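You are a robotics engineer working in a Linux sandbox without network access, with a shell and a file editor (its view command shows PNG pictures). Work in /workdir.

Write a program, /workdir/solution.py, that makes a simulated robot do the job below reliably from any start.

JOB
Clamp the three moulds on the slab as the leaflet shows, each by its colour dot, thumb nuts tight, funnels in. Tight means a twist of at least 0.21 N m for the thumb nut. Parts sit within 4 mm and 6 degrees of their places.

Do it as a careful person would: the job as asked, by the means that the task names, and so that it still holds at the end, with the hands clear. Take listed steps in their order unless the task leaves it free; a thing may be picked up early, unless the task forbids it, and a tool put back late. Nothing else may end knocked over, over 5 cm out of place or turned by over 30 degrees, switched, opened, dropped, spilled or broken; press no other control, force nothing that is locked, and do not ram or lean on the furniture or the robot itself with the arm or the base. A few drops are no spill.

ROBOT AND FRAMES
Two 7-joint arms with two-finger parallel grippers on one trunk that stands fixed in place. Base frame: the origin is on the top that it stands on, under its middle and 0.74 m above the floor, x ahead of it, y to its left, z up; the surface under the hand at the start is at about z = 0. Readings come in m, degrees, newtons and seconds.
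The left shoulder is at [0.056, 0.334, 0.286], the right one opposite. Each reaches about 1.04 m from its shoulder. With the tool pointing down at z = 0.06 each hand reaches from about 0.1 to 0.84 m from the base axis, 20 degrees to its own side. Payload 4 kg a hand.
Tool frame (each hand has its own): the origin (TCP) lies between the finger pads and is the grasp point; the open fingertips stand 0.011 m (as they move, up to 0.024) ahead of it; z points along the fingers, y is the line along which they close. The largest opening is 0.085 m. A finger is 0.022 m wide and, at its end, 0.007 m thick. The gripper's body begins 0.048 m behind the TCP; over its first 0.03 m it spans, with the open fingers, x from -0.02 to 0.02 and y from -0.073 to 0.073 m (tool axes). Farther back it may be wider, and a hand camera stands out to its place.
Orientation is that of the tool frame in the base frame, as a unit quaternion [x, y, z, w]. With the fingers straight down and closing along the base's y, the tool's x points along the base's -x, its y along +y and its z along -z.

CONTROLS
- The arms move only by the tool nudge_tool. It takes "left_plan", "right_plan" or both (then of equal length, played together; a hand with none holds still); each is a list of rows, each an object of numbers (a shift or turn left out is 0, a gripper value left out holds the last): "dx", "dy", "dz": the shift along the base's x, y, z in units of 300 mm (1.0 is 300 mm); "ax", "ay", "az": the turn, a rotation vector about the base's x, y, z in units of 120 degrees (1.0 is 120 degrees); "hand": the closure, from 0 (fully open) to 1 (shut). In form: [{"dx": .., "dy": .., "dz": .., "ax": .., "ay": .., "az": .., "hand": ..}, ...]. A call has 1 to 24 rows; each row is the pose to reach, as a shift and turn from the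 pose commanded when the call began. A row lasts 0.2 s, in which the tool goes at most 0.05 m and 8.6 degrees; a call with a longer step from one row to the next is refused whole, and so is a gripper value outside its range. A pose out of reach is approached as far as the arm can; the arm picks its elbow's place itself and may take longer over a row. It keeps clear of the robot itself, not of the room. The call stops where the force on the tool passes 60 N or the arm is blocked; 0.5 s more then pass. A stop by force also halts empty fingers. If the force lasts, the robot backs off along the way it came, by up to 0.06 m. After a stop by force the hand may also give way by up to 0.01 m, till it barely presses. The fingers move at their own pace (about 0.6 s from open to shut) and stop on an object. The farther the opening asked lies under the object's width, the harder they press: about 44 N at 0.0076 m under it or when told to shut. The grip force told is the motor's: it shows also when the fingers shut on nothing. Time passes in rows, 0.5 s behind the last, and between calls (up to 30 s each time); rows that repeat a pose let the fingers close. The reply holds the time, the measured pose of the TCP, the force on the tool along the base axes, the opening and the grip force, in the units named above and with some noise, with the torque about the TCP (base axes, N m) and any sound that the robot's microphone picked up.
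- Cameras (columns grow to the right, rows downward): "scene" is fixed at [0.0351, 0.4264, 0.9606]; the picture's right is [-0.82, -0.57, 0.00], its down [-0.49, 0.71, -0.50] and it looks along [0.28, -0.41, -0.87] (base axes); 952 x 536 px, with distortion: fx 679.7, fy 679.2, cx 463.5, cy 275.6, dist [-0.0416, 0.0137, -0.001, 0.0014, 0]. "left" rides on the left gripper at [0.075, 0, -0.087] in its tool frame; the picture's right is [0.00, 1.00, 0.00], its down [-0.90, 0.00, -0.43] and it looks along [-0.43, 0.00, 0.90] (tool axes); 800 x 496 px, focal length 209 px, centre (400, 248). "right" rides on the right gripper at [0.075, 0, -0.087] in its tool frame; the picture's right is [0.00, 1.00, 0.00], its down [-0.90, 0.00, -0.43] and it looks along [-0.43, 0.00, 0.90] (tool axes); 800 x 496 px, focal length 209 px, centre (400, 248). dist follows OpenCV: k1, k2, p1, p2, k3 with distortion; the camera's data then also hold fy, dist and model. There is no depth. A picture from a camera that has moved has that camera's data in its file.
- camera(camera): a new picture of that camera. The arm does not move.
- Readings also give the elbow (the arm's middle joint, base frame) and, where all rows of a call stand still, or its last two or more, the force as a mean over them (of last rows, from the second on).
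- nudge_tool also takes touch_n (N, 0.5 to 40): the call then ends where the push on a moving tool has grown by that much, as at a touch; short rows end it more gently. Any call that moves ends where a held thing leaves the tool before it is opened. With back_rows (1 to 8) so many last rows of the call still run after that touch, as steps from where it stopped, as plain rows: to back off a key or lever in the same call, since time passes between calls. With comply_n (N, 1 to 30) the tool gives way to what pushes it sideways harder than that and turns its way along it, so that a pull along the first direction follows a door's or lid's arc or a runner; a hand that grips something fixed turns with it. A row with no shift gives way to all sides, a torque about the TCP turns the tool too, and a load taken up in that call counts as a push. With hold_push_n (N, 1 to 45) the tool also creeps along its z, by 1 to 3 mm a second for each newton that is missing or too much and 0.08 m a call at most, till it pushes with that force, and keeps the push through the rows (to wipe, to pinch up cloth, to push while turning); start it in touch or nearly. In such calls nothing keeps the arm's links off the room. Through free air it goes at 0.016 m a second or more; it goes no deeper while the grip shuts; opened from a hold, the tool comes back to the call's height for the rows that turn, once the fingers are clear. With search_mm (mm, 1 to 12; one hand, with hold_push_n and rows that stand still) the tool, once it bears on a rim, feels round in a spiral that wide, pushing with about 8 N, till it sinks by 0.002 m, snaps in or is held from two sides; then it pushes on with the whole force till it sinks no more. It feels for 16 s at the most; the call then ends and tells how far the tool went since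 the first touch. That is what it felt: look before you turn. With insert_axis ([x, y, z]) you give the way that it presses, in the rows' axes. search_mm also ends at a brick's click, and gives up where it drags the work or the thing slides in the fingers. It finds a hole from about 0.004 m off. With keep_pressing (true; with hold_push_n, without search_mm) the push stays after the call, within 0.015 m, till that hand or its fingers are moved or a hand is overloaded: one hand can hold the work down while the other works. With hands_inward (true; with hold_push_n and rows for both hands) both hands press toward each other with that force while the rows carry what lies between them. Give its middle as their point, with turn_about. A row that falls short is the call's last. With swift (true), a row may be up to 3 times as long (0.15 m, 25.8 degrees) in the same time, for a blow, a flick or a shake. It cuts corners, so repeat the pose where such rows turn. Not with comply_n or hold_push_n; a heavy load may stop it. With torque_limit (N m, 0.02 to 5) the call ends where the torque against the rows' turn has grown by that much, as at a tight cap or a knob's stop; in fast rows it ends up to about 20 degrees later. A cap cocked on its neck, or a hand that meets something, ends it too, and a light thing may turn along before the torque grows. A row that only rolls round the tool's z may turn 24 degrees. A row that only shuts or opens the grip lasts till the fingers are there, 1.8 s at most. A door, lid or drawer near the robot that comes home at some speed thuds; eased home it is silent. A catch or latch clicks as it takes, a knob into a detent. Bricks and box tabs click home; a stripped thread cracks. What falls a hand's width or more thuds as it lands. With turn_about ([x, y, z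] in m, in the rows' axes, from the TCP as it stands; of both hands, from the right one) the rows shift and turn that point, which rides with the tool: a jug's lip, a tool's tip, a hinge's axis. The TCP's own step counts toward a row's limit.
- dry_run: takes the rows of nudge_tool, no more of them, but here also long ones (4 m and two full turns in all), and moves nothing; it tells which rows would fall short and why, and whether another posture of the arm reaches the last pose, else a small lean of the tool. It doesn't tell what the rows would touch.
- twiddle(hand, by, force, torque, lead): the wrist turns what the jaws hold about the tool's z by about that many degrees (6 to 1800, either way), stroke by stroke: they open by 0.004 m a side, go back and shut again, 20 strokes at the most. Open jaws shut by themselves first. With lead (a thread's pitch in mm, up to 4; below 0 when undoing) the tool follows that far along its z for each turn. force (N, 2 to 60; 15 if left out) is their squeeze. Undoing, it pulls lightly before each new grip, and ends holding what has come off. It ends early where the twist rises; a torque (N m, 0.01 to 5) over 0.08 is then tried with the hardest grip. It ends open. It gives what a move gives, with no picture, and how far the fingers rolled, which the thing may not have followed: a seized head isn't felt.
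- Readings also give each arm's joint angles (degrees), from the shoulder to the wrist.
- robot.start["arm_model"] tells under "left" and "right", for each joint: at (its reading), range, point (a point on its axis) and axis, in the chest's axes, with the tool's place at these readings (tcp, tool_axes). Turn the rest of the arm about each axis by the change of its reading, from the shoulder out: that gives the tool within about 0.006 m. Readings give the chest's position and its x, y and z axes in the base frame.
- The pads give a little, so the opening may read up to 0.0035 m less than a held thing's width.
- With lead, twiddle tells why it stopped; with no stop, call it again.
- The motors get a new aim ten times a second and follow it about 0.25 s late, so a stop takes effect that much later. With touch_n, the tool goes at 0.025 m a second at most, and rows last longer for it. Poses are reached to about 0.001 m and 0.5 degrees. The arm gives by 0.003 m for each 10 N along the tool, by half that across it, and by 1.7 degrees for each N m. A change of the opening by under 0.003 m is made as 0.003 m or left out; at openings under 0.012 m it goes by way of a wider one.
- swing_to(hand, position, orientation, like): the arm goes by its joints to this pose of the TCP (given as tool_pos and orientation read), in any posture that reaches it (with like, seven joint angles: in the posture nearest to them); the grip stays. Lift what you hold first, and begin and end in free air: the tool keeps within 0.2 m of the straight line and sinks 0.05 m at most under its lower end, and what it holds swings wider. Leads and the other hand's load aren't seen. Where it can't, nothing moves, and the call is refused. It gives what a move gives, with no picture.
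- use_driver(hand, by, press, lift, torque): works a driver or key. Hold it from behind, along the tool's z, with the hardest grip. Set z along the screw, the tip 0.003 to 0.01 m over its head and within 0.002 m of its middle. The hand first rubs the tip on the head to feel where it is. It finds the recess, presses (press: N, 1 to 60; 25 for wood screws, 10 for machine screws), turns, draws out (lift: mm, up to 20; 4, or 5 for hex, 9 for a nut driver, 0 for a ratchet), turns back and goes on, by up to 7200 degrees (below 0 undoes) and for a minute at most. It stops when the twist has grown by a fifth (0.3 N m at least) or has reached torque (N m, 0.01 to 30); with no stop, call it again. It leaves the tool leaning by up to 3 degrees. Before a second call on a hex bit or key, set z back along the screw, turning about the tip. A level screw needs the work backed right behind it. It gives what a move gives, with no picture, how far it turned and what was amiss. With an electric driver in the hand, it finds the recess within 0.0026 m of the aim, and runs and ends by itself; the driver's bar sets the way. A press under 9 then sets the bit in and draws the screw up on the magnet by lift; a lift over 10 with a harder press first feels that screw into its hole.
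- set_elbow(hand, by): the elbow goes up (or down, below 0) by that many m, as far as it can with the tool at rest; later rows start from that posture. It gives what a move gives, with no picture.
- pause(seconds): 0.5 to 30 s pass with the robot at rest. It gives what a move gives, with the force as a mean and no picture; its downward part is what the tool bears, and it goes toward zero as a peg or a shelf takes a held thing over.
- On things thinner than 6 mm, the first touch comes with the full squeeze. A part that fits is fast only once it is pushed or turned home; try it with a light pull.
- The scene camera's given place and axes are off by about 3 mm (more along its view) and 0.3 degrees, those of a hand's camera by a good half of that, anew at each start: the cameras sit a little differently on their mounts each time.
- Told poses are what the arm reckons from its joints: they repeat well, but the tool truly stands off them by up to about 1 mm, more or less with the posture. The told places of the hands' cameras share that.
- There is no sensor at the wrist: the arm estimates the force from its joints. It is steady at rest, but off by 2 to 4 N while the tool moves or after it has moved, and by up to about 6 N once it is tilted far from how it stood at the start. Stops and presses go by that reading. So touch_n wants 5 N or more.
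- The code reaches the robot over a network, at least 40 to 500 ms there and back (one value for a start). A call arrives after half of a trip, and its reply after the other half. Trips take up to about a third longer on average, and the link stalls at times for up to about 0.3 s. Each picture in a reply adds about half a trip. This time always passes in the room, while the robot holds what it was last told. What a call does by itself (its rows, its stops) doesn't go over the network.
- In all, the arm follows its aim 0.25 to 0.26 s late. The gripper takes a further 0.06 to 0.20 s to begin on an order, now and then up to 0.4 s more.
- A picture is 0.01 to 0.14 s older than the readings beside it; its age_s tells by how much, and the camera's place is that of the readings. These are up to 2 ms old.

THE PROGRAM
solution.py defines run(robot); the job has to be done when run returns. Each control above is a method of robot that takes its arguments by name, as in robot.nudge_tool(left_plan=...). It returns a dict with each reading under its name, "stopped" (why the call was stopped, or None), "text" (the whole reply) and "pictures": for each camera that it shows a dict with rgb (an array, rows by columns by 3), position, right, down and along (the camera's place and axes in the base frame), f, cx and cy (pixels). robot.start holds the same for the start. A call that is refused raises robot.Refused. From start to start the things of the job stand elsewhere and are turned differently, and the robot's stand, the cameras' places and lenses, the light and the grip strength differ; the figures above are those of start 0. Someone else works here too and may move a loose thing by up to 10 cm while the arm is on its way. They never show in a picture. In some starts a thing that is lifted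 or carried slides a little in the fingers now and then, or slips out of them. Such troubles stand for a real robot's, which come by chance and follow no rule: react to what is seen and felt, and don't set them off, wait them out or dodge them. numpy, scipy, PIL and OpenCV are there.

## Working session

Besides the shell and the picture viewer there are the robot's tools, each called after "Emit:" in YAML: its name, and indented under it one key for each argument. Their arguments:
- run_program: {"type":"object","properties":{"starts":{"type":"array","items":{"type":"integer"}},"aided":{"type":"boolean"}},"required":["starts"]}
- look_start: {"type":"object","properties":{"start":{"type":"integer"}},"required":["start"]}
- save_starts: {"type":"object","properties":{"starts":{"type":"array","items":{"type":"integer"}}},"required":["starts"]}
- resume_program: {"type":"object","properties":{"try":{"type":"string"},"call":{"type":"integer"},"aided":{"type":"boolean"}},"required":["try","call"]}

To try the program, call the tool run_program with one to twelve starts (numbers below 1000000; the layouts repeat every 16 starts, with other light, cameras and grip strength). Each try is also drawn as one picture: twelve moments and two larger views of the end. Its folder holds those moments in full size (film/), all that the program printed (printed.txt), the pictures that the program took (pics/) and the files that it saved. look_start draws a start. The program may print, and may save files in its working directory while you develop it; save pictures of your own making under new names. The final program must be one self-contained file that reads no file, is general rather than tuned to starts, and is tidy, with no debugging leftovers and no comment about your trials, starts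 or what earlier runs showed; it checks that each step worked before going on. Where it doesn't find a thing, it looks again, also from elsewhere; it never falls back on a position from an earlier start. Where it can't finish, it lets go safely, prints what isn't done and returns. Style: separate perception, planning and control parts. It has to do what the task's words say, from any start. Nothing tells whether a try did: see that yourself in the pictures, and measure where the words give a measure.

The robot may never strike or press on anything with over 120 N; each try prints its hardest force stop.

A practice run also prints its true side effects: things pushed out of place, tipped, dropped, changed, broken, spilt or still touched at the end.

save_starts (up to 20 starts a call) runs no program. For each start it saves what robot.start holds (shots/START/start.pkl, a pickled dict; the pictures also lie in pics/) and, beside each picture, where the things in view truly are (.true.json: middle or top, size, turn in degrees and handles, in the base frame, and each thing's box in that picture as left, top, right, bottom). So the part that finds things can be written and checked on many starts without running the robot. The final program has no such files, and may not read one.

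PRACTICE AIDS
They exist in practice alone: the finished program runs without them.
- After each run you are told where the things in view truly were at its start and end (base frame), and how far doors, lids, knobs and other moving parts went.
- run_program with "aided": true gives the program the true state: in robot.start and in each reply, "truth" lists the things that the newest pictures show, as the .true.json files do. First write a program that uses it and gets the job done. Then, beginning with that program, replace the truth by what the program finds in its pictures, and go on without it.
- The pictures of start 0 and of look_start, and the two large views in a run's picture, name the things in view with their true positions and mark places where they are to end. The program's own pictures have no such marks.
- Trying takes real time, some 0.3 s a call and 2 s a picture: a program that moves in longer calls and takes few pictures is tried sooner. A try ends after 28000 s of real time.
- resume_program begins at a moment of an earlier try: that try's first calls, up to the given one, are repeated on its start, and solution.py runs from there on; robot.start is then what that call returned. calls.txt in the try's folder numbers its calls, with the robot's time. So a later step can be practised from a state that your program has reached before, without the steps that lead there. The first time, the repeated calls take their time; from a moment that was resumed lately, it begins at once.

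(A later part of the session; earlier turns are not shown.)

View /workdir/shots/0/pics/000_scene.png

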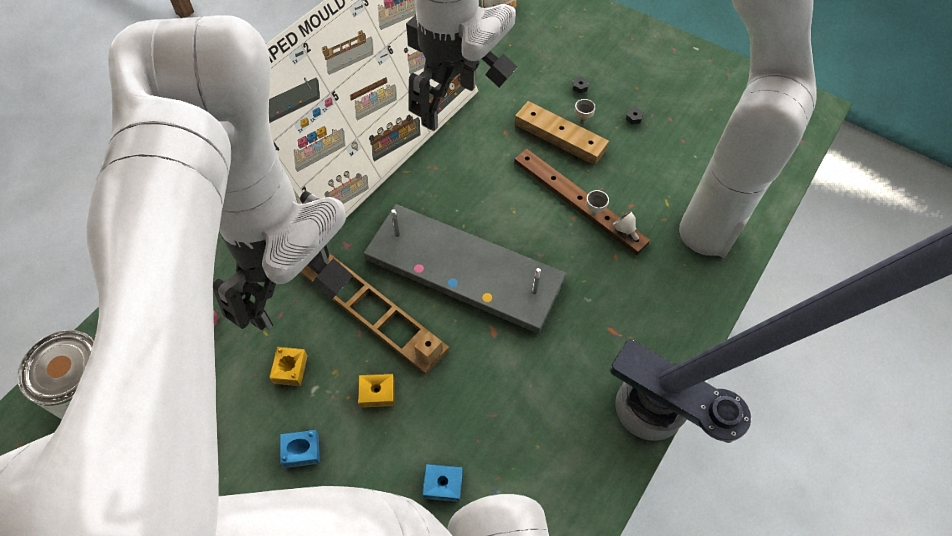

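```bash
cd /workdir; python3 -c "
import json
for s in range(16):
    print('== start',s)
    th={}
    for c in ['scene','left','right']:
        for t in json.load(open(f'shots/{s}/pics/000_{c}.true.json'))['things']:
            th[(t['name'],tuple(t['centre']))]=t
    for k,t in sorted(th.items()):
        print('  ',t['name'],t['centre'],t['size'],t['yaw'],t['tilt'],t['foot_top_z'],{a:b for a,b in t.items() if a not in('name','centre','size','yaw','tilt','foot_top_z','box')} or '')
"; python3 -c "
import cv2,numpy as np
for k in range(4):
    ims=[cv2.imread(f'/workdir/shots/{s}/pics/000_scene.png') for s in range(4*k,4*k+4)]
    cv2.imwrite(f'/tmp/m{k}.png',np.vstack([np.hstack(ims[:2]),np.hstack(ims[2:])]))
"
```

```text
== start 0
   blue mould block [0.376, 0.338, 0.015] [0.05, 0.042, 0.03] 43.0 0 [0.0, 0.03] 
   blue mould cover [0.184, 0.262, 0.011] [0.05, 0.042, 0.022] 29.0 0 [0.0, 0.022] 
   clamp bar [0.269, -0.264, 0.006] [0.276, 0.032, 0.012] -10.0 0 [0.0, 0.012] 
   clamping slab [0.356, -0.039, 0.045] [0.31, 0.11, 0.09] -171.0 0 [0.0, 0.09] 
   funnel holder [0.37, -0.37, 0.014] [0.044, 0.17, 0.027] -90.0 0 [0.0, 0.027] 
   leaflet [0.664, -0.175, 0.133] [0.42, 0.193, 0.265] -93.0 0 [0.0, 0.265] 
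   pink mould block [0.636, 0.282, 0.015] [0.05, 0.042, 0.03] -74.0 0 [0.0, 0.03] 
   pink mould cover [0.504, 0.416, 0.011] [0.05, 0.042, 0.022] -60.0 0 [0.0, 0.022] 
   pocket frame [0.434, 0.104, 0.023] [0.276, 0.054, 0.046] 174.0 0 [0.0, 0.046] 
   small funnel [0.168, -0.247, 0.023] [0.036, 0.036, 0.044] -170.0 64 [-0.005, 0.052] 
   small funnel [0.233, -0.246, 0.034] [0.036, 0.036, 0.044] -67.0 0 [0.012, 0.056] 
   small funnel [0.355, -0.425, 0.022] [0.036, 0.036, 0.044] 177.0 0 [0.0, 0.044] 
   thumb nut [0.279, -0.487, 0.009] [0.031, 0.031, 0.017] -77.0 0 [0.0, 0.017] 
   thumb nut [0.401, -0.498, 0.009] [0.031, 0.031, 0.017] -122.0 0 [0.0, 0.017] 
   yellow mould block [0.472, 0.253, 0.015] [0.05, 0.042, 0.03] -61.0 0 [0.0, 0.03] 
   yellow mould cover [0.341, 0.208, 0.011] [0.05, 0.042, 0.022] -142.0 0 [0.0, 0.022] 
== start 1
   blue mould block [0.326, 0.325, 0.015] [0.05, 0.042, 0.03] 130.0 0 [0.0, 0.03] 
   blue mould cover [0.366, 0.557, 0.011] [0.05, 0.042, 0.022] -9.0 0 [0.0, 0.022] 
   clamp bar [0.324, 0.005, 0.006] [0.276, 0.032, 0.012] -6.0 0 [0.0, 0.012] 
   clamping slab [0.28, 0.139, 0.045] [0.31, 0.11, 0.09] 12.0 0 [0.0, 0.09] 
   funnel holder [0.31, -0.079, 0.014] [0.044, 0.17, 0.027] -96.0 0 [0.0, 0.027] 
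   leaflet [0.656, 0.285, 0.133] [0.42, 0.193, 0.265] -87.0 0 [0.0, 0.265] 
   pink mould block [0.072, 0.56, 0.015] [0.05, 0.042, 0.03] -174.0 0 [0.0, 0.03] 
   pink mould cover [0.201, 0.603, 0.011] [0.05, 0.042, 0.022] -73.0 0 [0.0, 0.022] 
   pocket frame [0.39, 0.453, 0.023] [0.276, 0.054, 0.046] -9.0 0 [0.0, 0.046] 
   small funnel [0.259, -0.031, 0.022] [0.036, 0.036, 0.044] 21.0 0 [0.0, 0.044] 
   small funnel [0.316, -0.032, 0.015] [0.036, 0.036, 0.044] -9.0 78 [-0.01, 0.04] 
   small funnel [0.533, -0.043, 0.022] [0.036, 0.036, 0.044] -1.0 0 [0.0, 0.044] 
   thumb nut [0.382, -0.169, 0.009] [0.031, 0.031, 0.017] -59.0 0 [0.0, 0.017] 
   thumb nut [0.549, -0.136, 0.009] [0.031, 0.031, 0.017] 58.0 0 [0.0, 0.017] 
   yellow mould block [0.442, 0.28, 0.015] [0.05, 0.042, 0.03] -81.0 0 [0.0, 0.03] 
   yellow mould cover [0.321, 0.678, 0.011] [0.05, 0.042, 0.022] 17.0 0 [0.0, 0.022] 
== start 2
   blue mould block [0.333, 0.292, 0.015] [0.05, 0.042, 0.03] 44.0 0 [0.0, 0.03] 
   blue mould cover [0.386, 0.432, 0.011] [0.05, 0.042, 0.022] 84.0 0 [0.0, 0.022] 
   clamp bar [0.369, -0.281, 0.006] [0.276, 0.032, 0.012] -1.0 0 [0.0, 0.012] 
   clamping slab [0.298, -0.081, 0.045] [0.31, 0.11, 0.09] -90.0 0 [0.0, 0.09] 
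   funnel holder [0.366, -0.358, 0.014] [0.044, 0.17, 0.027] -84.0 0 [0.0, 0.027] 
   leaflet [0.672, -0.171, 0.133] [0.42, 0.193, 0.265] -89.0 0 [0.0, 0.265] 
   pink mould block [0.417, 0.078, 0.015] [0.05, 0.042, 0.03] 37.0 0 [0.0, 0.03] 
   pink mould cover [0.212, 0.289, 0.011] [0.05, 0.042, 0.022] -126.0 0 [0.0, 0.022] 
   pocket frame [0.209, 0.153, 0.023] [0.276, 0.054, 0.046] -173.0 0 [0.0, 0.046] 
   small funnel [0.256, -0.278, 0.034] [0.036, 0.036, 0.044] 111.0 0 [0.012, 0.056] 
   small funnel [0.362, -0.279, 0.034] [0.036, 0.036, 0.044] -92.0 0 [0.012, 0.056] 
   small funnel [0.453, -0.398, 0.012] [0.036, 0.036, 0.044] -53.0 66 [-0.016, 0.04] 
   thumb nut [0.276, -0.443, 0.009] [0.031, 0.031, 0.017] -134.0 0 [0.0, 0.017] 
   thumb nut [0.489, -0.498, 0.009] [0.031, 0.031, 0.017] -31.0 0 [0.0, 0.017] 
   yellow mould block [0.558, 0.206, 0.015] [0.05, 0.042, 0.03] -42.0 0 [0.0, 0.03] 
   yellow mould cover [0.313, 0.476, 0.011] [0.05, 0.042, 0.022] 90.0 0 [0.0, 0.022] 
== start 3
   blue mould block [0.002, 0.241, 0.015] [0.05, 0.042, 0.03] -48.0 0 [0.0, 0.03] 
   blue mould cover [0.026, 0.163, 0.011] [0.05, 0.042, 0.022] -96.0 0 [0.0, 0.022] 
   clamp bar [0.205, -0.418, 0.006] [0.276, 0.032, 0.012] -1.0 0 [0.0, 0.012] 
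   clamping slab [0.215, 0.03, 0.045] [0.31, 0.11, 0.09] -93.0 0 [0.0, 0.09] 
   leaflet [0.566, -0.031, 0.133] [0.42, 0.193, 0.265] -90.0 0 [0.0, 0.265] 
   pink mould block [0.269, 0.295, 0.015] [0.05, 0.042, 0.03] 55.0 0 [0.0, 0.03] 
   pink mould cover [0.334, 0.414, 0.011] [0.05, 0.042, 0.022] -137.0 0 [0.0, 0.022] 
   pocket frame [0.357, 0.068, 0.023] [0.276, 0.054, 0.046] 90.0 0 [0.0, 0.046] 
   small funnel [0.136, -0.195, 0.022] [0.036, 0.036, 0.044] -33.0 0 [0.0, 0.044] 
   small funnel [0.274, -0.181, 0.022] [0.036, 0.036, 0.044] -26.0 0 [0.0, 0.044] 
   small funnel [0.384, -0.201, 0.012] [0.036, 0.036, 0.044] 16.0 65 [-0.02, 0.044] 
   thumb nut [-0.002, -0.215, 0.009] [0.031, 0.031, 0.017] 158.0 0 [0.0, 0.017] 
   thumb nut [0.177, -0.348, 0.009] [0.031, 0.031, 0.017] 106.0 0 [0.0, 0.017] 
   wood stain tin [0.58, 0.55, 0.059] [0.108, 0.108, 0.118] -78.0 0 [0.0, 0.118] 
   yellow mould block [0.159, 0.26, 0.015] [0.05, 0.042, 0.03] -142.0 0 [0.0, 0.03] 
   yellow mould cover [0.381, 0.53, 0.011] [0.05, 0.042, 0.022] 135.0 0 [0.0, 0.022] 
== start 4
   blue mould block [0.423, 0.491, 0.015] [0.05, 0.042, 0.03] 99.0 0 [0.0, 0.03] 
   blue mould cover [0.453, 0.572, 0.011] [0.05, 0.042, 0.022] 83.0 0 [0.0, 0.022] 
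   clamp bar [0.389, -0.34, 0.006] [0.276, 0.032, 0.012] 12.0 0 [0.0, 0.012] 
   clamping slab [0.272, 0.069, 0.045] [0.31, 0.11, 0.09] 176.0 0 [0.0, 0.09] 
   leaflet [0.591, 0.096, 0.133] [0.42, 0.193, 0.265] -89.0 0 [0.0, 0.265] 
   pink mould block [0.412, 0.312, 0.015] [0.05, 0.042, 0.03] 70.0 0 [0.0, 0.03] 
   pink mould cover [0.287, 0.244, 0.011] [0.05, 0.042, 0.022] 17.0 0 [0.0, 0.022] 
   pocket frame [0.134, 0.526, 0.023] [0.276, 0.054, 0.046] -67.0 0 [0.0, 0.046] 
   small funnel [0.198, -0.066, 0.022] [0.036, 0.036, 0.044] -172.0 0 [0.0, 0.044] 
   small funnel [0.292, -0.048, 0.022] [0.036, 0.036, 0.044] 170.0 0 [0.0, 0.044] 
   small funnel [0.325, -0.157, 0.022] [0.036, 0.036, 0.044] -146.0 0 [0.0, 0.044] 
   thumb nut [0.175, -0.218, 0.009] [0.031, 0.031, 0.017] -136.0 0 [0.0, 0.017] 
   thumb nut [0.461, -0.15, 0.009] [0.031, 0.031, 0.017] -99.0 0 [0.0, 0.017] 
   wood stain tin [0.63, 0.7, 0.059] [0.108, 0.108, 0.118] -78.0 0 [0.0, 0.118] 
   yellow mould block [0.155, 0.241, 0.015] [0.05, 0.042, 0.03] -142.0 0 [0.0, 0.03] 
   yellow mould cover [0.327, 0.556, 0.011] [0.05, 0.042, 0.022] 6.0 0 [0.0, 0.022] 
== start 5
   blue mould block [0.359, 0.396, 0.015] [0.05, 0.042, 0.03] -131.0 0 [0.0, 0.03] 
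   blue mould cover [0.258, 0.276, 0.011] [0.05, 0.042, 0.022] -10.0 0 [0.0, 0.022] 
   clamp bar [0.252, -0.146, 0.006] [0.276, 0.032, 0.012] -1.0 0 [0.0, 0.012] 
   clamping slab [0.229, 0.057, 0.045] [0.31, 0.11, 0.09] -46.0 0 [0.0, 0.09] 
   funnel holder [0.308, -0.243, 0.014] [0.044, 0.17, 0.027] -87.0 0 [0.0, 0.027] 
   leaflet [0.651, -0.048, 0.133] [0.42, 0.193, 0.265] -89.0 0 [0.0, 0.265] 
   pink mould block [0.365, 0.287, 0.015] [0.05, 0.042, 0.03] -22.0 0 [0.0, 0.03] 
   pink mould cover [0.206, 0.42, 0.011] [0.05, 0.042, 0.022] 41.0 0 [0.0, 0.022] 
   pocket frame [0.454, 0.151, 0.023] [0.276, 0.054, 0.046] -90.0 0 [0.0, 0.046] 
   small funnel [0.221, -0.293, 0.022] [0.036, 0.036, 0.044] -74.0 0 [0.0, 0.044] 
   small funnel [0.308, -0.243, 0.033] [0.036, 0.036, 0.044] -87.0 0 [0.011, 0.055] 
   small funnel [0.412, -0.273, 0.022] [0.036, 0.036, 0.044] -169.0 0 [0.0, 0.044] 
   thumb nut [0.182, -0.419, 0.009] [0.031, 0.031, 0.017] -119.0 0 [0.0, 0.017] 
   thumb nut [0.359, -0.374, 0.009] [0.031, 0.031, 0.017] -173.0 0 [0.0, 0.017] 
   yellow mould block [0.649, 0.39, 0.015] [0.05, 0.042, 0.03] 69.0 0 [0.0, 0.03] 
   yellow mould cover [0.237, 0.568, 0.011] [0.05, 0.042, 0.022] 165.0 0 [0.0, 0.022] 
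== start 6
   blue mould block [0.587, 0.388, 0.015] [0.05, 0.042, 0.03] -87.0 0 [0.0, 0.03] 
   blue mould cover [0.45, 0.471, 0.011] [0.05, 0.042, 0.022] 133.0 0 [0.0, 0.022] 
   clamp bar [0.378, -0.066, 0.006] [0.276, 0.032, 0.012] 6.0 0 [0.0, 0.012] 
   clamping slab [0.272, 0.144, 0.045] [0.31, 0.11, 0.09] 122.0 0 [0.0, 0.09] 
   funnel holder [0.37, -0.17, 0.014] [0.044, 0.17, 0.027] -90.0 0 [0.0, 0.027] 
   leaflet [0.648, 0.077, 0.133] [0.42, 0.193, 0.265] -87.0 0 [0.0, 0.265] 
   pink mould block [0.487, 0.158, 0.015] [0.05, 0.042, 0.03] -141.0 0 [0.0, 0.03] 
   pink mould cover [0.142, 0.628, 0.011] [0.05, 0.042, 0.022] -29.0 0 [0.0, 0.022] 
   pocket frame [0.335, 0.36, 0.023] [0.276, 0.054, 0.046] 2.0 0 [0.0, 0.046] 
   small funnel [0.29, -0.243, 0.022] [0.036, 0.036, 0.044] 59.0 0 [0.0, 0.044] 
   small funnel [0.361, -0.229, 0.022] [0.036, 0.036, 0.044] 3.0 0 [0.0, 0.044] 
   small funnel [0.52, -0.224, 0.022] [0.036, 0.036, 0.044] -80.0 0 [0.0, 0.044] 
   thumb nut [0.446, -0.362, 0.009] [0.031, 0.031, 0.017] -106.0 0 [0.0, 0.017] 
   thumb nut [0.602, -0.257, 0.009] [0.031, 0.031, 0.017] -152.0 0 [0.0, 0.017] 
   yellow mould block [0.475, 0.258, 0.015] [0.05, 0.042, 0.03] -167.0 0 [0.0, 0.03] 
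   yellow mould cover [0.295, 0.455, 0.011] [0.05, 0.042, 0.022] 148.0 0 [0.0, 0.022] 
== start 7
   blue mould block [0.451, 0.416, 0.015] [0.05, 0.042, 0.03] 154.0 0 [0.0, 0.03] 
   blue mould cover [0.233, 0.577, 0.011] [0.05, 0.042, 0.022] 93.0 0 [0.0, 0.022] 
   clamp bar [0.534, -0.165, 0.006] [0.276, 0.032, 0.012] -9.0 0 [0.0, 0.012] 
   clamping slab [0.339, -0.033, 0.045] [0.31, 0.11, 0.09] -173.0 0 [0.0, 0.09] 
   funnel holder [0.281, -0.201, 0.014] [0.044, 0.17, 0.027] -89.0 0 [0.0, 0.027] 
   leaflet [0.65, 0.122, 0.133] [0.42, 0.193, 0.265] -86.0 0 [0.0, 0.265] 
   pink mould block [0.374, 0.581, 0.015] [0.05, 0.042, 0.03] 140.0 0 [0.0, 0.03] 
   pink mould cover [0.259, 0.403, 0.011] [0.05, 0.042, 0.022] -124.0 0 [0.0, 0.022] 
   pocket frame [0.396, 0.218, 0.023] [0.276, 0.054, 0.046] 55.0 0 [0.0, 0.046] 
   small funnel [0.185, -0.226, 0.012] [0.036, 0.036, 0.044] -170.0 66 [-0.02, 0.044] 
   small funnel [0.341, -0.2, 0.033] [0.036, 0.036, 0.044] -89.0 0 [0.011, 0.055] 
   small funnel [0.346, -0.281, 0.022] [0.036, 0.036, 0.044] -72.0 0 [0.0, 0.044] 
   thumb nut [0.21, -0.274, 0.009] [0.031, 0.031, 0.017] 15.0 0 [0.0, 0.017] 
   thumb nut [0.42, -0.421, 0.009] [0.031, 0.031, 0.017] 103.0 0 [0.0, 0.017] 
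   yellow mould block [0.244, 0.178, 0.015] [0.05, 0.042, 0.03] 39.0 0 [0.0, 0.03] 
   yellow mould cover [0.56, 0.402, 0.011] [0.05, 0.042, 0.022] 137.0 0 [0.0, 0.022] 
== start 8
   blue mould block [0.482, 0.428, 0.015] [0.05, 0.042, 0.03] -151.0 0 [0.0, 0.03] 
   blue mould cover [0.357, 0.635, 0.011] [0.05, 0.042, 0.022] 119.0 0 [0.0, 0.022] 
   clamp bar [0.37, -0.062, 0.006] [0.276, 0.032, 0.012] 1.0 0 [0.0, 0.012] 
   clamping slab [0.334, 0.11, 0.045] [0.31, 0.11, 0.09] 32.0 0 [0.0, 0.09] 
   leaflet [0.657, 0.121, 0.133] [0.42, 0.193, 0.265] -87.0 0 [0.0, 0.265] 
   pink mould block [0.161, 0.325, 0.015] [0.05, 0.042, 0.03] 166.0 0 [0.0, 0.03] 
   pink mould cover [0.628, 0.523, 0.011] [0.05, 0.042, 0.022] -33.0 0 [0.0, 0.022] 
   pocket frame [0.393, 0.327, 0.023] [0.276, 0.054, 0.046] 6.0 0 [0.0, 0.046] 
   small funnel [0.34, -0.066, 0.034] [0.036, 0.036, 0.044] -66.0 0 [0.012, 0.056] 
   small funnel [0.399, -0.221, 0.022] [0.036, 0.036, 0.044] -95.0 0 [0.0, 0.044] 
   small funnel [0.402, -0.096, 0.022] [0.036, 0.036, 0.044] -127.0 0 [0.0, 0.044] 
   thumb nut [0.301, -0.214, 0.009] [0.031, 0.031, 0.017] -25.0 0 [0.0, 0.017] 
   thumb nut [0.458, -0.287, 0.009] [0.031, 0.031, 0.017] -59.0 0 [0.0, 0.017] 
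   wood stain tin [0.68, 0.65, 0.059] [0.108, 0.108, 0.118] -78.0 0 [0.0, 0.118] 
   yellow mould block [0.357, 0.426, 0.015] [0.05, 0.042, 0.03] 37.0 0 [0.0, 0.03] 
   yellow mould cover [0.146, 0.443, 0.011] [0.05, 0.042, 0.022] -90.0 0 [0.0, 0.022] 
== start 9
   blue mould block [0.41, 0.198, 0.015] [0.05, 0.042, 0.03] 142.0 0 [0.0, 0.03] 
   blue mould cover [0.341, 0.327, 0.011] [0.05, 0.042, 0.022] 118.0 0 [0.0, 0.022] 
   clamp bar [0.309, -0.233, 0.006] [0.276, 0.032, 0.012] -2.0 0 [0.0, 0.012] 
   clamping slab [0.264, -0.016, 0.045] [0.31, 0.11, 0.09] -93.0 0 [0.0, 0.09] 
   funnel holder [0.354, -0.306, 0.014] [0.044, 0.17, 0.027] -80.0 0 [0.0, 0.027] 
   leaflet [0.601, 0.014, 0.133] [0.42, 0.193, 0.265] -97.0 0 [0.0, 0.265] 
   pink mould block [0.402, 0.016, 0.015] [0.05, 0.042, 0.03] 163.0 0 [0.0, 0.03] 
   pink mould cover [0.311, 0.199, 0.011] [0.05, 0.042, 0.022] -50.0 0 [0.0, 0.022] 
   pocket frame [0.136, 0.013, 0.023] [0.276, 0.054, 0.046] 93.0 0 [0.0, 0.046] 
   small funnel [0.238, -0.383, 0.022] [0.036, 0.036, 0.044] 18.0 0 [0.0, 0.044] 
   small funnel [0.295, -0.281, 0.012] [0.036, 0.036, 0.044] -79.0 66 [-0.02, 0.044] 
   small funnel [0.413, -0.295, 0.033] [0.036, 0.036, 0.044] -80.0 0 [0.011, 0.055] 
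   thumb nut [0.249, -0.442, 0.009] [0.031, 0.031, 0.017] 122.0 0 [0.0, 0.017] 
   thumb nut [0.329, -0.395, 0.009] [0.031, 0.031, 0.017] 86.0 0 [0.0, 0.017] 
   yellow mould block [0.484, 0.393, 0.015] [0.05, 0.042, 0.03] -143.0 0 [0.0, 0.03] 
   yellow mould cover [0.188, 0.227, 0.011] [0.05, 0.042, 0.022] -111.0 0 [0.0, 0.022] 
== start 10
   blue mould block [0.55, 0.409, 0.015] [0.05, 0.042, 0.03] 114.0 0 [0.0, 0.03] 
   blue mould cover [0.15, 0.484, 0.011] [0.05, 0.042, 0.022] -97.0 0 [0.0, 0.022] 
   clamp bar [0.386, -0.144, 0.006] [0.276, 0.032, 0.012] 3.0 0 [0.0, 0.012] 
   clamping slab [0.199, 0.07, 0.045] [0.31, 0.11, 0.09] -94.0 0 [0.0, 0.09] 
   leaflet [0.66, 0.004, 0.133] [0.42, 0.193, 0.265] -89.0 0 [0.0, 0.265] 
   pink mould block [0.35, 0.382, 0.015] [0.05, 0.042, 0.03] 158.0 0 [0.0, 0.03] 
   pink mould cover [0.456, 0.567, 0.011] [0.05, 0.042, 0.022] -43.0 0 [0.0, 0.022] 
   pocket frame [0.32, 0.277, 0.023] [0.276, 0.054, 0.046] 2.0 0 [0.0, 0.046] 
   small funnel [0.242, -0.144, 0.022] [0.036, 0.036, 0.044] -61.0 0 [0.0, 0.044] 
   small funnel [0.389, -0.158, 0.034] [0.036, 0.036, 0.044] -5.0 0 [0.012, 0.056] 
   small funnel [0.463, -0.146, 0.034] [0.036, 0.036, 0.044] -88.0 0 [0.012, 0.056] 
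   thumb nut [0.145, -0.179, 0.009] [0.031, 0.031, 0.017] -119.0 0 [0.0, 0.017] 
   thumb nut [0.403, -0.295, 0.009] [0.031, 0.031, 0.017] -79.0 0 [0.0, 0.017] 
   wood stain tin [0.68, 0.6, 0.059] [0.108, 0.108, 0.118] -78.0 0 [0.0, 0.118] 
   yellow mould block [0.33, 0.187, 0.015] [0.05, 0.042, 0.03] 75.0 0 [0.0, 0.03] 
   yellow mould cover [0.236, 0.42, 0.011] [0.05, 0.042, 0.022] 139.0 0 [0.0, 0.022] 
== start 11
   blue mould block [0.461, -0.113, 0.015] [0.05, 0.042, 0.03] 53.0 0 [0.0, 0.03] 
   blue mould cover [0.504, 0.015, 0.011] [0.05, 0.042, 0.022] -84.0 0 [0.0, 0.022] 
   clamp bar [0.251, 0.003, 0.006] [0.276, 0.032, 0.012] -80.0 0 [0.0, 0.012] 
   clamping slab [0.367, 0.202, 0.045] [0.31, 0.11, 0.09] -89.0 0 [0.0, 0.09] 
   funnel holder [0.149, 0.059, 0.014] [0.044, 0.17, 0.027] 180.0 0 [0.0, 0.027] 
   leaflet [0.436, -0.264, 0.133] [0.42, 0.193, 0.265] 179.0 0 [0.0, 0.265] 
   pink mould block [0.718, -0.01, 0.015] [0.05, 0.042, 0.03] -131.0 0 [0.0, 0.03] 
   pink mould cover [0.612, -0.053, 0.011] [0.05, 0.042, 0.022] -114.0 0 [0.0, 0.022] 
   pocket frame [0.625, 0.228, 0.023] [0.276, 0.054, 0.046] -11.0 0 [0.0, 0.046] 
   small funnel [0.086, -0.023, 0.012] [0.036, 0.036, 0.044] -89.0 66 [-0.02, 0.044] 
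   small funnel [0.089, 0.118, 0.012] [0.036, 0.036, 0.044] -157.0 66 [-0.016, 0.04] 
   small funnel [0.247, 0.041, 0.034] [0.036, 0.036, 0.044] 143.0 0 [0.012, 0.056] 
   thumb nut [0.008, 0.15, 0.009] [0.031, 0.031, 0.017] -8.0 0 [0.0, 0.017] 
   thumb nut [0.089, -0.138, 0.009] [0.031, 0.031, 0.017] -65.0 0 [0.0, 0.017] 
   yellow mould block [0.852, -0.025, 0.015] [0.05, 0.042, 0.03] -5.0 0 [0.0, 0.03] 
   yellow mould cover [0.697, -0.241, 0.011] [0.05, 0.042, 0.022] 88.0 0 [0.0, 0.022] 
== start 12
   blue mould block [0.238, 0.336, 0.015] [0.05, 0.042, 0.03] -12.0 0 [0.0, 0.03] 
   blue mould cover [0.122, 0.212, 0.011] [0.05, 0.042, 0.022] 79.0 0 [0.0, 0.022] 
   clamp bar [0.252, -0.223, 0.006] [0.276, 0.032, 0.012] 167.0 0 [0.0, 0.012] 
   clamping slab [0.218, 0.005, 0.045] [0.31, 0.11, 0.09] -43.0 0 [0.0, 0.09] 
   funnel holder [0.371, -0.365, 0.014] [0.044, 0.17, 0.027] -91.0 0 [0.0, 0.027] 
   leaflet [0.639, -0.13, 0.133] [0.42, 0.193, 0.265] -91.0 0 [0.0, 0.265] 
   pink mould block [0.522, 0.393, 0.015] [0.05, 0.042, 0.03] 146.0 0 [0.0, 0.03] 
   pink mould cover [0.511, 0.303, 0.011] [0.05, 0.042, 0.022] -81.0 0 [0.0, 0.022] 
   pocket frame [0.463, 0.017, 0.023] [0.276, 0.054, 0.046] 95.0 0 [0.0, 0.046] 
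   small funnel [0.26, -0.376, 0.022] [0.036, 0.036, 0.044] -98.0 0 [0.0, 0.044] 
   small funnel [0.371, -0.365, 0.033] [0.036, 0.036, 0.044] -91.0 0 [0.011, 0.055] 
   small funnel [0.44, -0.318, 0.022] [0.036, 0.036, 0.044] 112.0 0 [0.0, 0.044] 
   thumb nut [0.398, -0.461, 0.009] [0.031, 0.031, 0.017] 37.0 0 [0.0, 0.017] 
   thumb nut [0.489, -0.467, 0.009] [0.031, 0.031, 0.017] 71.0 0 [0.0, 0.017] 
   yellow mould block [0.44, 0.243, 0.015] [0.05, 0.042, 0.03] 89.0 0 [0.0, 0.03] 
   yellow mould cover [0.326, 0.326, 0.011] [0.05, 0.042, 0.022] -80.0 0 [0.0, 0.022] 
== start 13
   blue mould block [0.593, 0.026, 0.015] [0.05, 0.042, 0.03] 142.0 0 [0.0, 0.03] 
   blue mould cover [0.727, -0.108, 0.011] [0.05, 0.042, 0.022] 156.0 0 [0.0, 0.022] 
   clamp bar [0.287, 0.114, 0.006] [0.276, 0.032, 0.012] 105.0 0 [0.0, 0.012] 
   clamping slab [0.45, 0.117, 0.045] [0.31, 0.11, 0.09] -91.0 0 [0.0, 0.09] 
   funnel holder [0.187, -0.052, 0.014] [0.044, 0.17, 0.027] -177.0 0 [0.0, 0.027] 
   leaflet [0.527, -0.319, 0.133] [0.42, 0.193, 0.265] -180.0 0 [0.0, 0.265] 
   pink mould block [0.438, -0.101, 0.015] [0.05, 0.042, 0.03] -21.0 0 [0.0, 0.03] 
   pink mould cover [0.821, -0.188, 0.011] [0.05, 0.042, 0.022] -27.0 0 [0.0, 0.022] 
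   pocket frame [0.675, 0.258, 0.023] [0.276, 0.054, 0.046] -178.0 0 [0.0, 0.046] 
   small funnel [0.104, 0.035, 0.022] [0.036, 0.036, 0.044] -126.0 0 [0.0, 0.044] 
   small funnel [0.149, -0.162, 0.012] [0.036, 0.036, 0.044] 134.0 66 [-0.016, 0.04] 
   small funnel [0.187, -0.052, 0.033] [0.036, 0.036, 0.044] -177.0 0 [0.011, 0.055] 
   thumb nut [0.056, -0.103, 0.009] [0.031, 0.031, 0.017] -40.0 0 [0.0, 0.017] 
   thumb nut [0.123, 0.113, 0.009] [0.031, 0.031, 0.017] 146.0 0 [0.0, 0.017] 
   yellow mould block [0.659, -0.185, 0.015] [0.05, 0.042, 0.03] -3.0 0 [0.0, 0.03] 
   yellow mould cover [0.783, 0.088, 0.011] [0.05, 0.042, 0.022] -7.0 0 [0.0, 0.022] 
== start 14
   blue mould block [0.456, 0.369, 0.015] [0.05, 0.042, 0.03] 89.0 0 [0.0, 0.03] 
   blue mould cover [0.334, 0.382, 0.011] [0.05, 0.042, 0.022] -27.0 0 [0.0, 0.022] 
   clamp bar [0.409, -0.16, 0.006] [0.276, 0.032, 0.012] -5.0 0 [0.0, 0.012] 
   clamping slab [0.193, 0.071, 0.045] [0.31, 0.11, 0.09] -75.0 0 [0.0, 0.09] 
   leaflet [0.683, 0.006, 0.133] [0.42, 0.193, 0.265] -90.0 0 [0.0, 0.265] 
   pink mould block [0.644, 0.272, 0.015] [0.05, 0.042, 0.03] -68.0 0 [0.0, 0.03] 
   pink mould cover [0.358, 0.48, 0.011] [0.05, 0.042, 0.022] 153.0 0 [0.0, 0.022] 
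   pocket frame [0.371, 0.034, 0.023] [0.276, 0.054, 0.046] -83.0 0 [0.0, 0.046] 
   small funnel [0.341, -0.16, 0.034] [0.036, 0.036, 0.044] -180.0 0 [0.012, 0.056] 
   small funnel [0.409, -0.238, 0.022] [0.036, 0.036, 0.044] -97.0 0 [0.0, 0.044] 
   small funnel [0.52, -0.23, 0.022] [0.036, 0.036, 0.044] 126.0 0 [0.0, 0.044] 
   thumb nut [0.231, -0.334, 0.009] [0.031, 0.031, 0.017] 169.0 0 [0.0, 0.017] 
   thumb nut [0.505, -0.294, 0.009] [0.031, 0.031, 0.017] 119.0 0 [0.0, 0.017] 
   wood stain tin [0.68, 0.55, 0.059] [0.108, 0.108, 0.118] -78.0 0 [0.0, 0.118] 
   yellow mould block [0.33, 0.287, 0.015] [0.05, 0.042, 0.03] -138.0 0 [0.0, 0.03] 
   yellow mould cover [0.615, 0.428, 0.011] [0.05, 0.042, 0.022] 84.0 0 [0.0, 0.022] 
== start 15
   blue mould block [0.488, 0.099, 0.015] [0.05, 0.042, 0.03] 149.0 0 [0.0, 0.03] 
   blue mould cover [0.116, 0.217, 0.011] [0.05, 0.042, 0.022] 18.0 0 [0.0, 0.022] 
   clamp bar [0.386, -0.313, 0.006] [0.276, 0.032, 0.012] 10.0 0 [0.0, 0.012] 
   clamping slab [0.281, -0.114, 0.045] [0.31, 0.11, 0.09] -158.0 0 [0.0, 0.09] 
   leaflet [0.678, -0.1, 0.133] [0.42, 0.193, 0.265] -91.0 0 [0.0, 0.265] 
   pink mould block [0.317, 0.328, 0.015] [0.05, 0.042, 0.03] -50.0 0 [0.0, 0.03] 
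   pink mould cover [0.411, 0.26, 0.011] [0.05, 0.042, 0.022] 109.0 0 [0.0, 0.022] 
   pocket frame [0.289, 0.082, 0.023] [0.276, 0.054, 0.046] 9.0 0 [0.0, 0.046] 
   small funnel [0.269, -0.338, 0.034] [0.036, 0.036, 0.044] -159.0 0 [0.012, 0.056] 
   small funnel [0.394, -0.313, 0.034] [0.036, 0.036, 0.044] 23.0 0 [0.012, 0.056] 
   small funnel [0.485, -0.337, 0.022] [0.036, 0.036, 0.044] 41.0 0 [0.0, 0.044] 
   thumb nut [0.133, -0.282, 0.009] [0.031, 0.031, 0.017] -111.0 0 [0.0, 0.017] 
   thumb nut [0.36, -0.494, 0.009] [0.031, 0.031, 0.017] -137.0 0 [0.0, 0.017] 
   wood stain tin [0.68, 0.45, 0.059] [0.108, 0.108, 0.118] -78.0 0 [0.0, 0.118] 
   yellow mould block [0.299, 0.199, 0.015] [0.05, 0.042, 0.03] 49.0 0 [0.0, 0.03] 
   yellow mould cover [0.48, 0.434, 0.011] [0.05, 0.042, 0.022] 58.0 0 [0.0, 0.022] 
```

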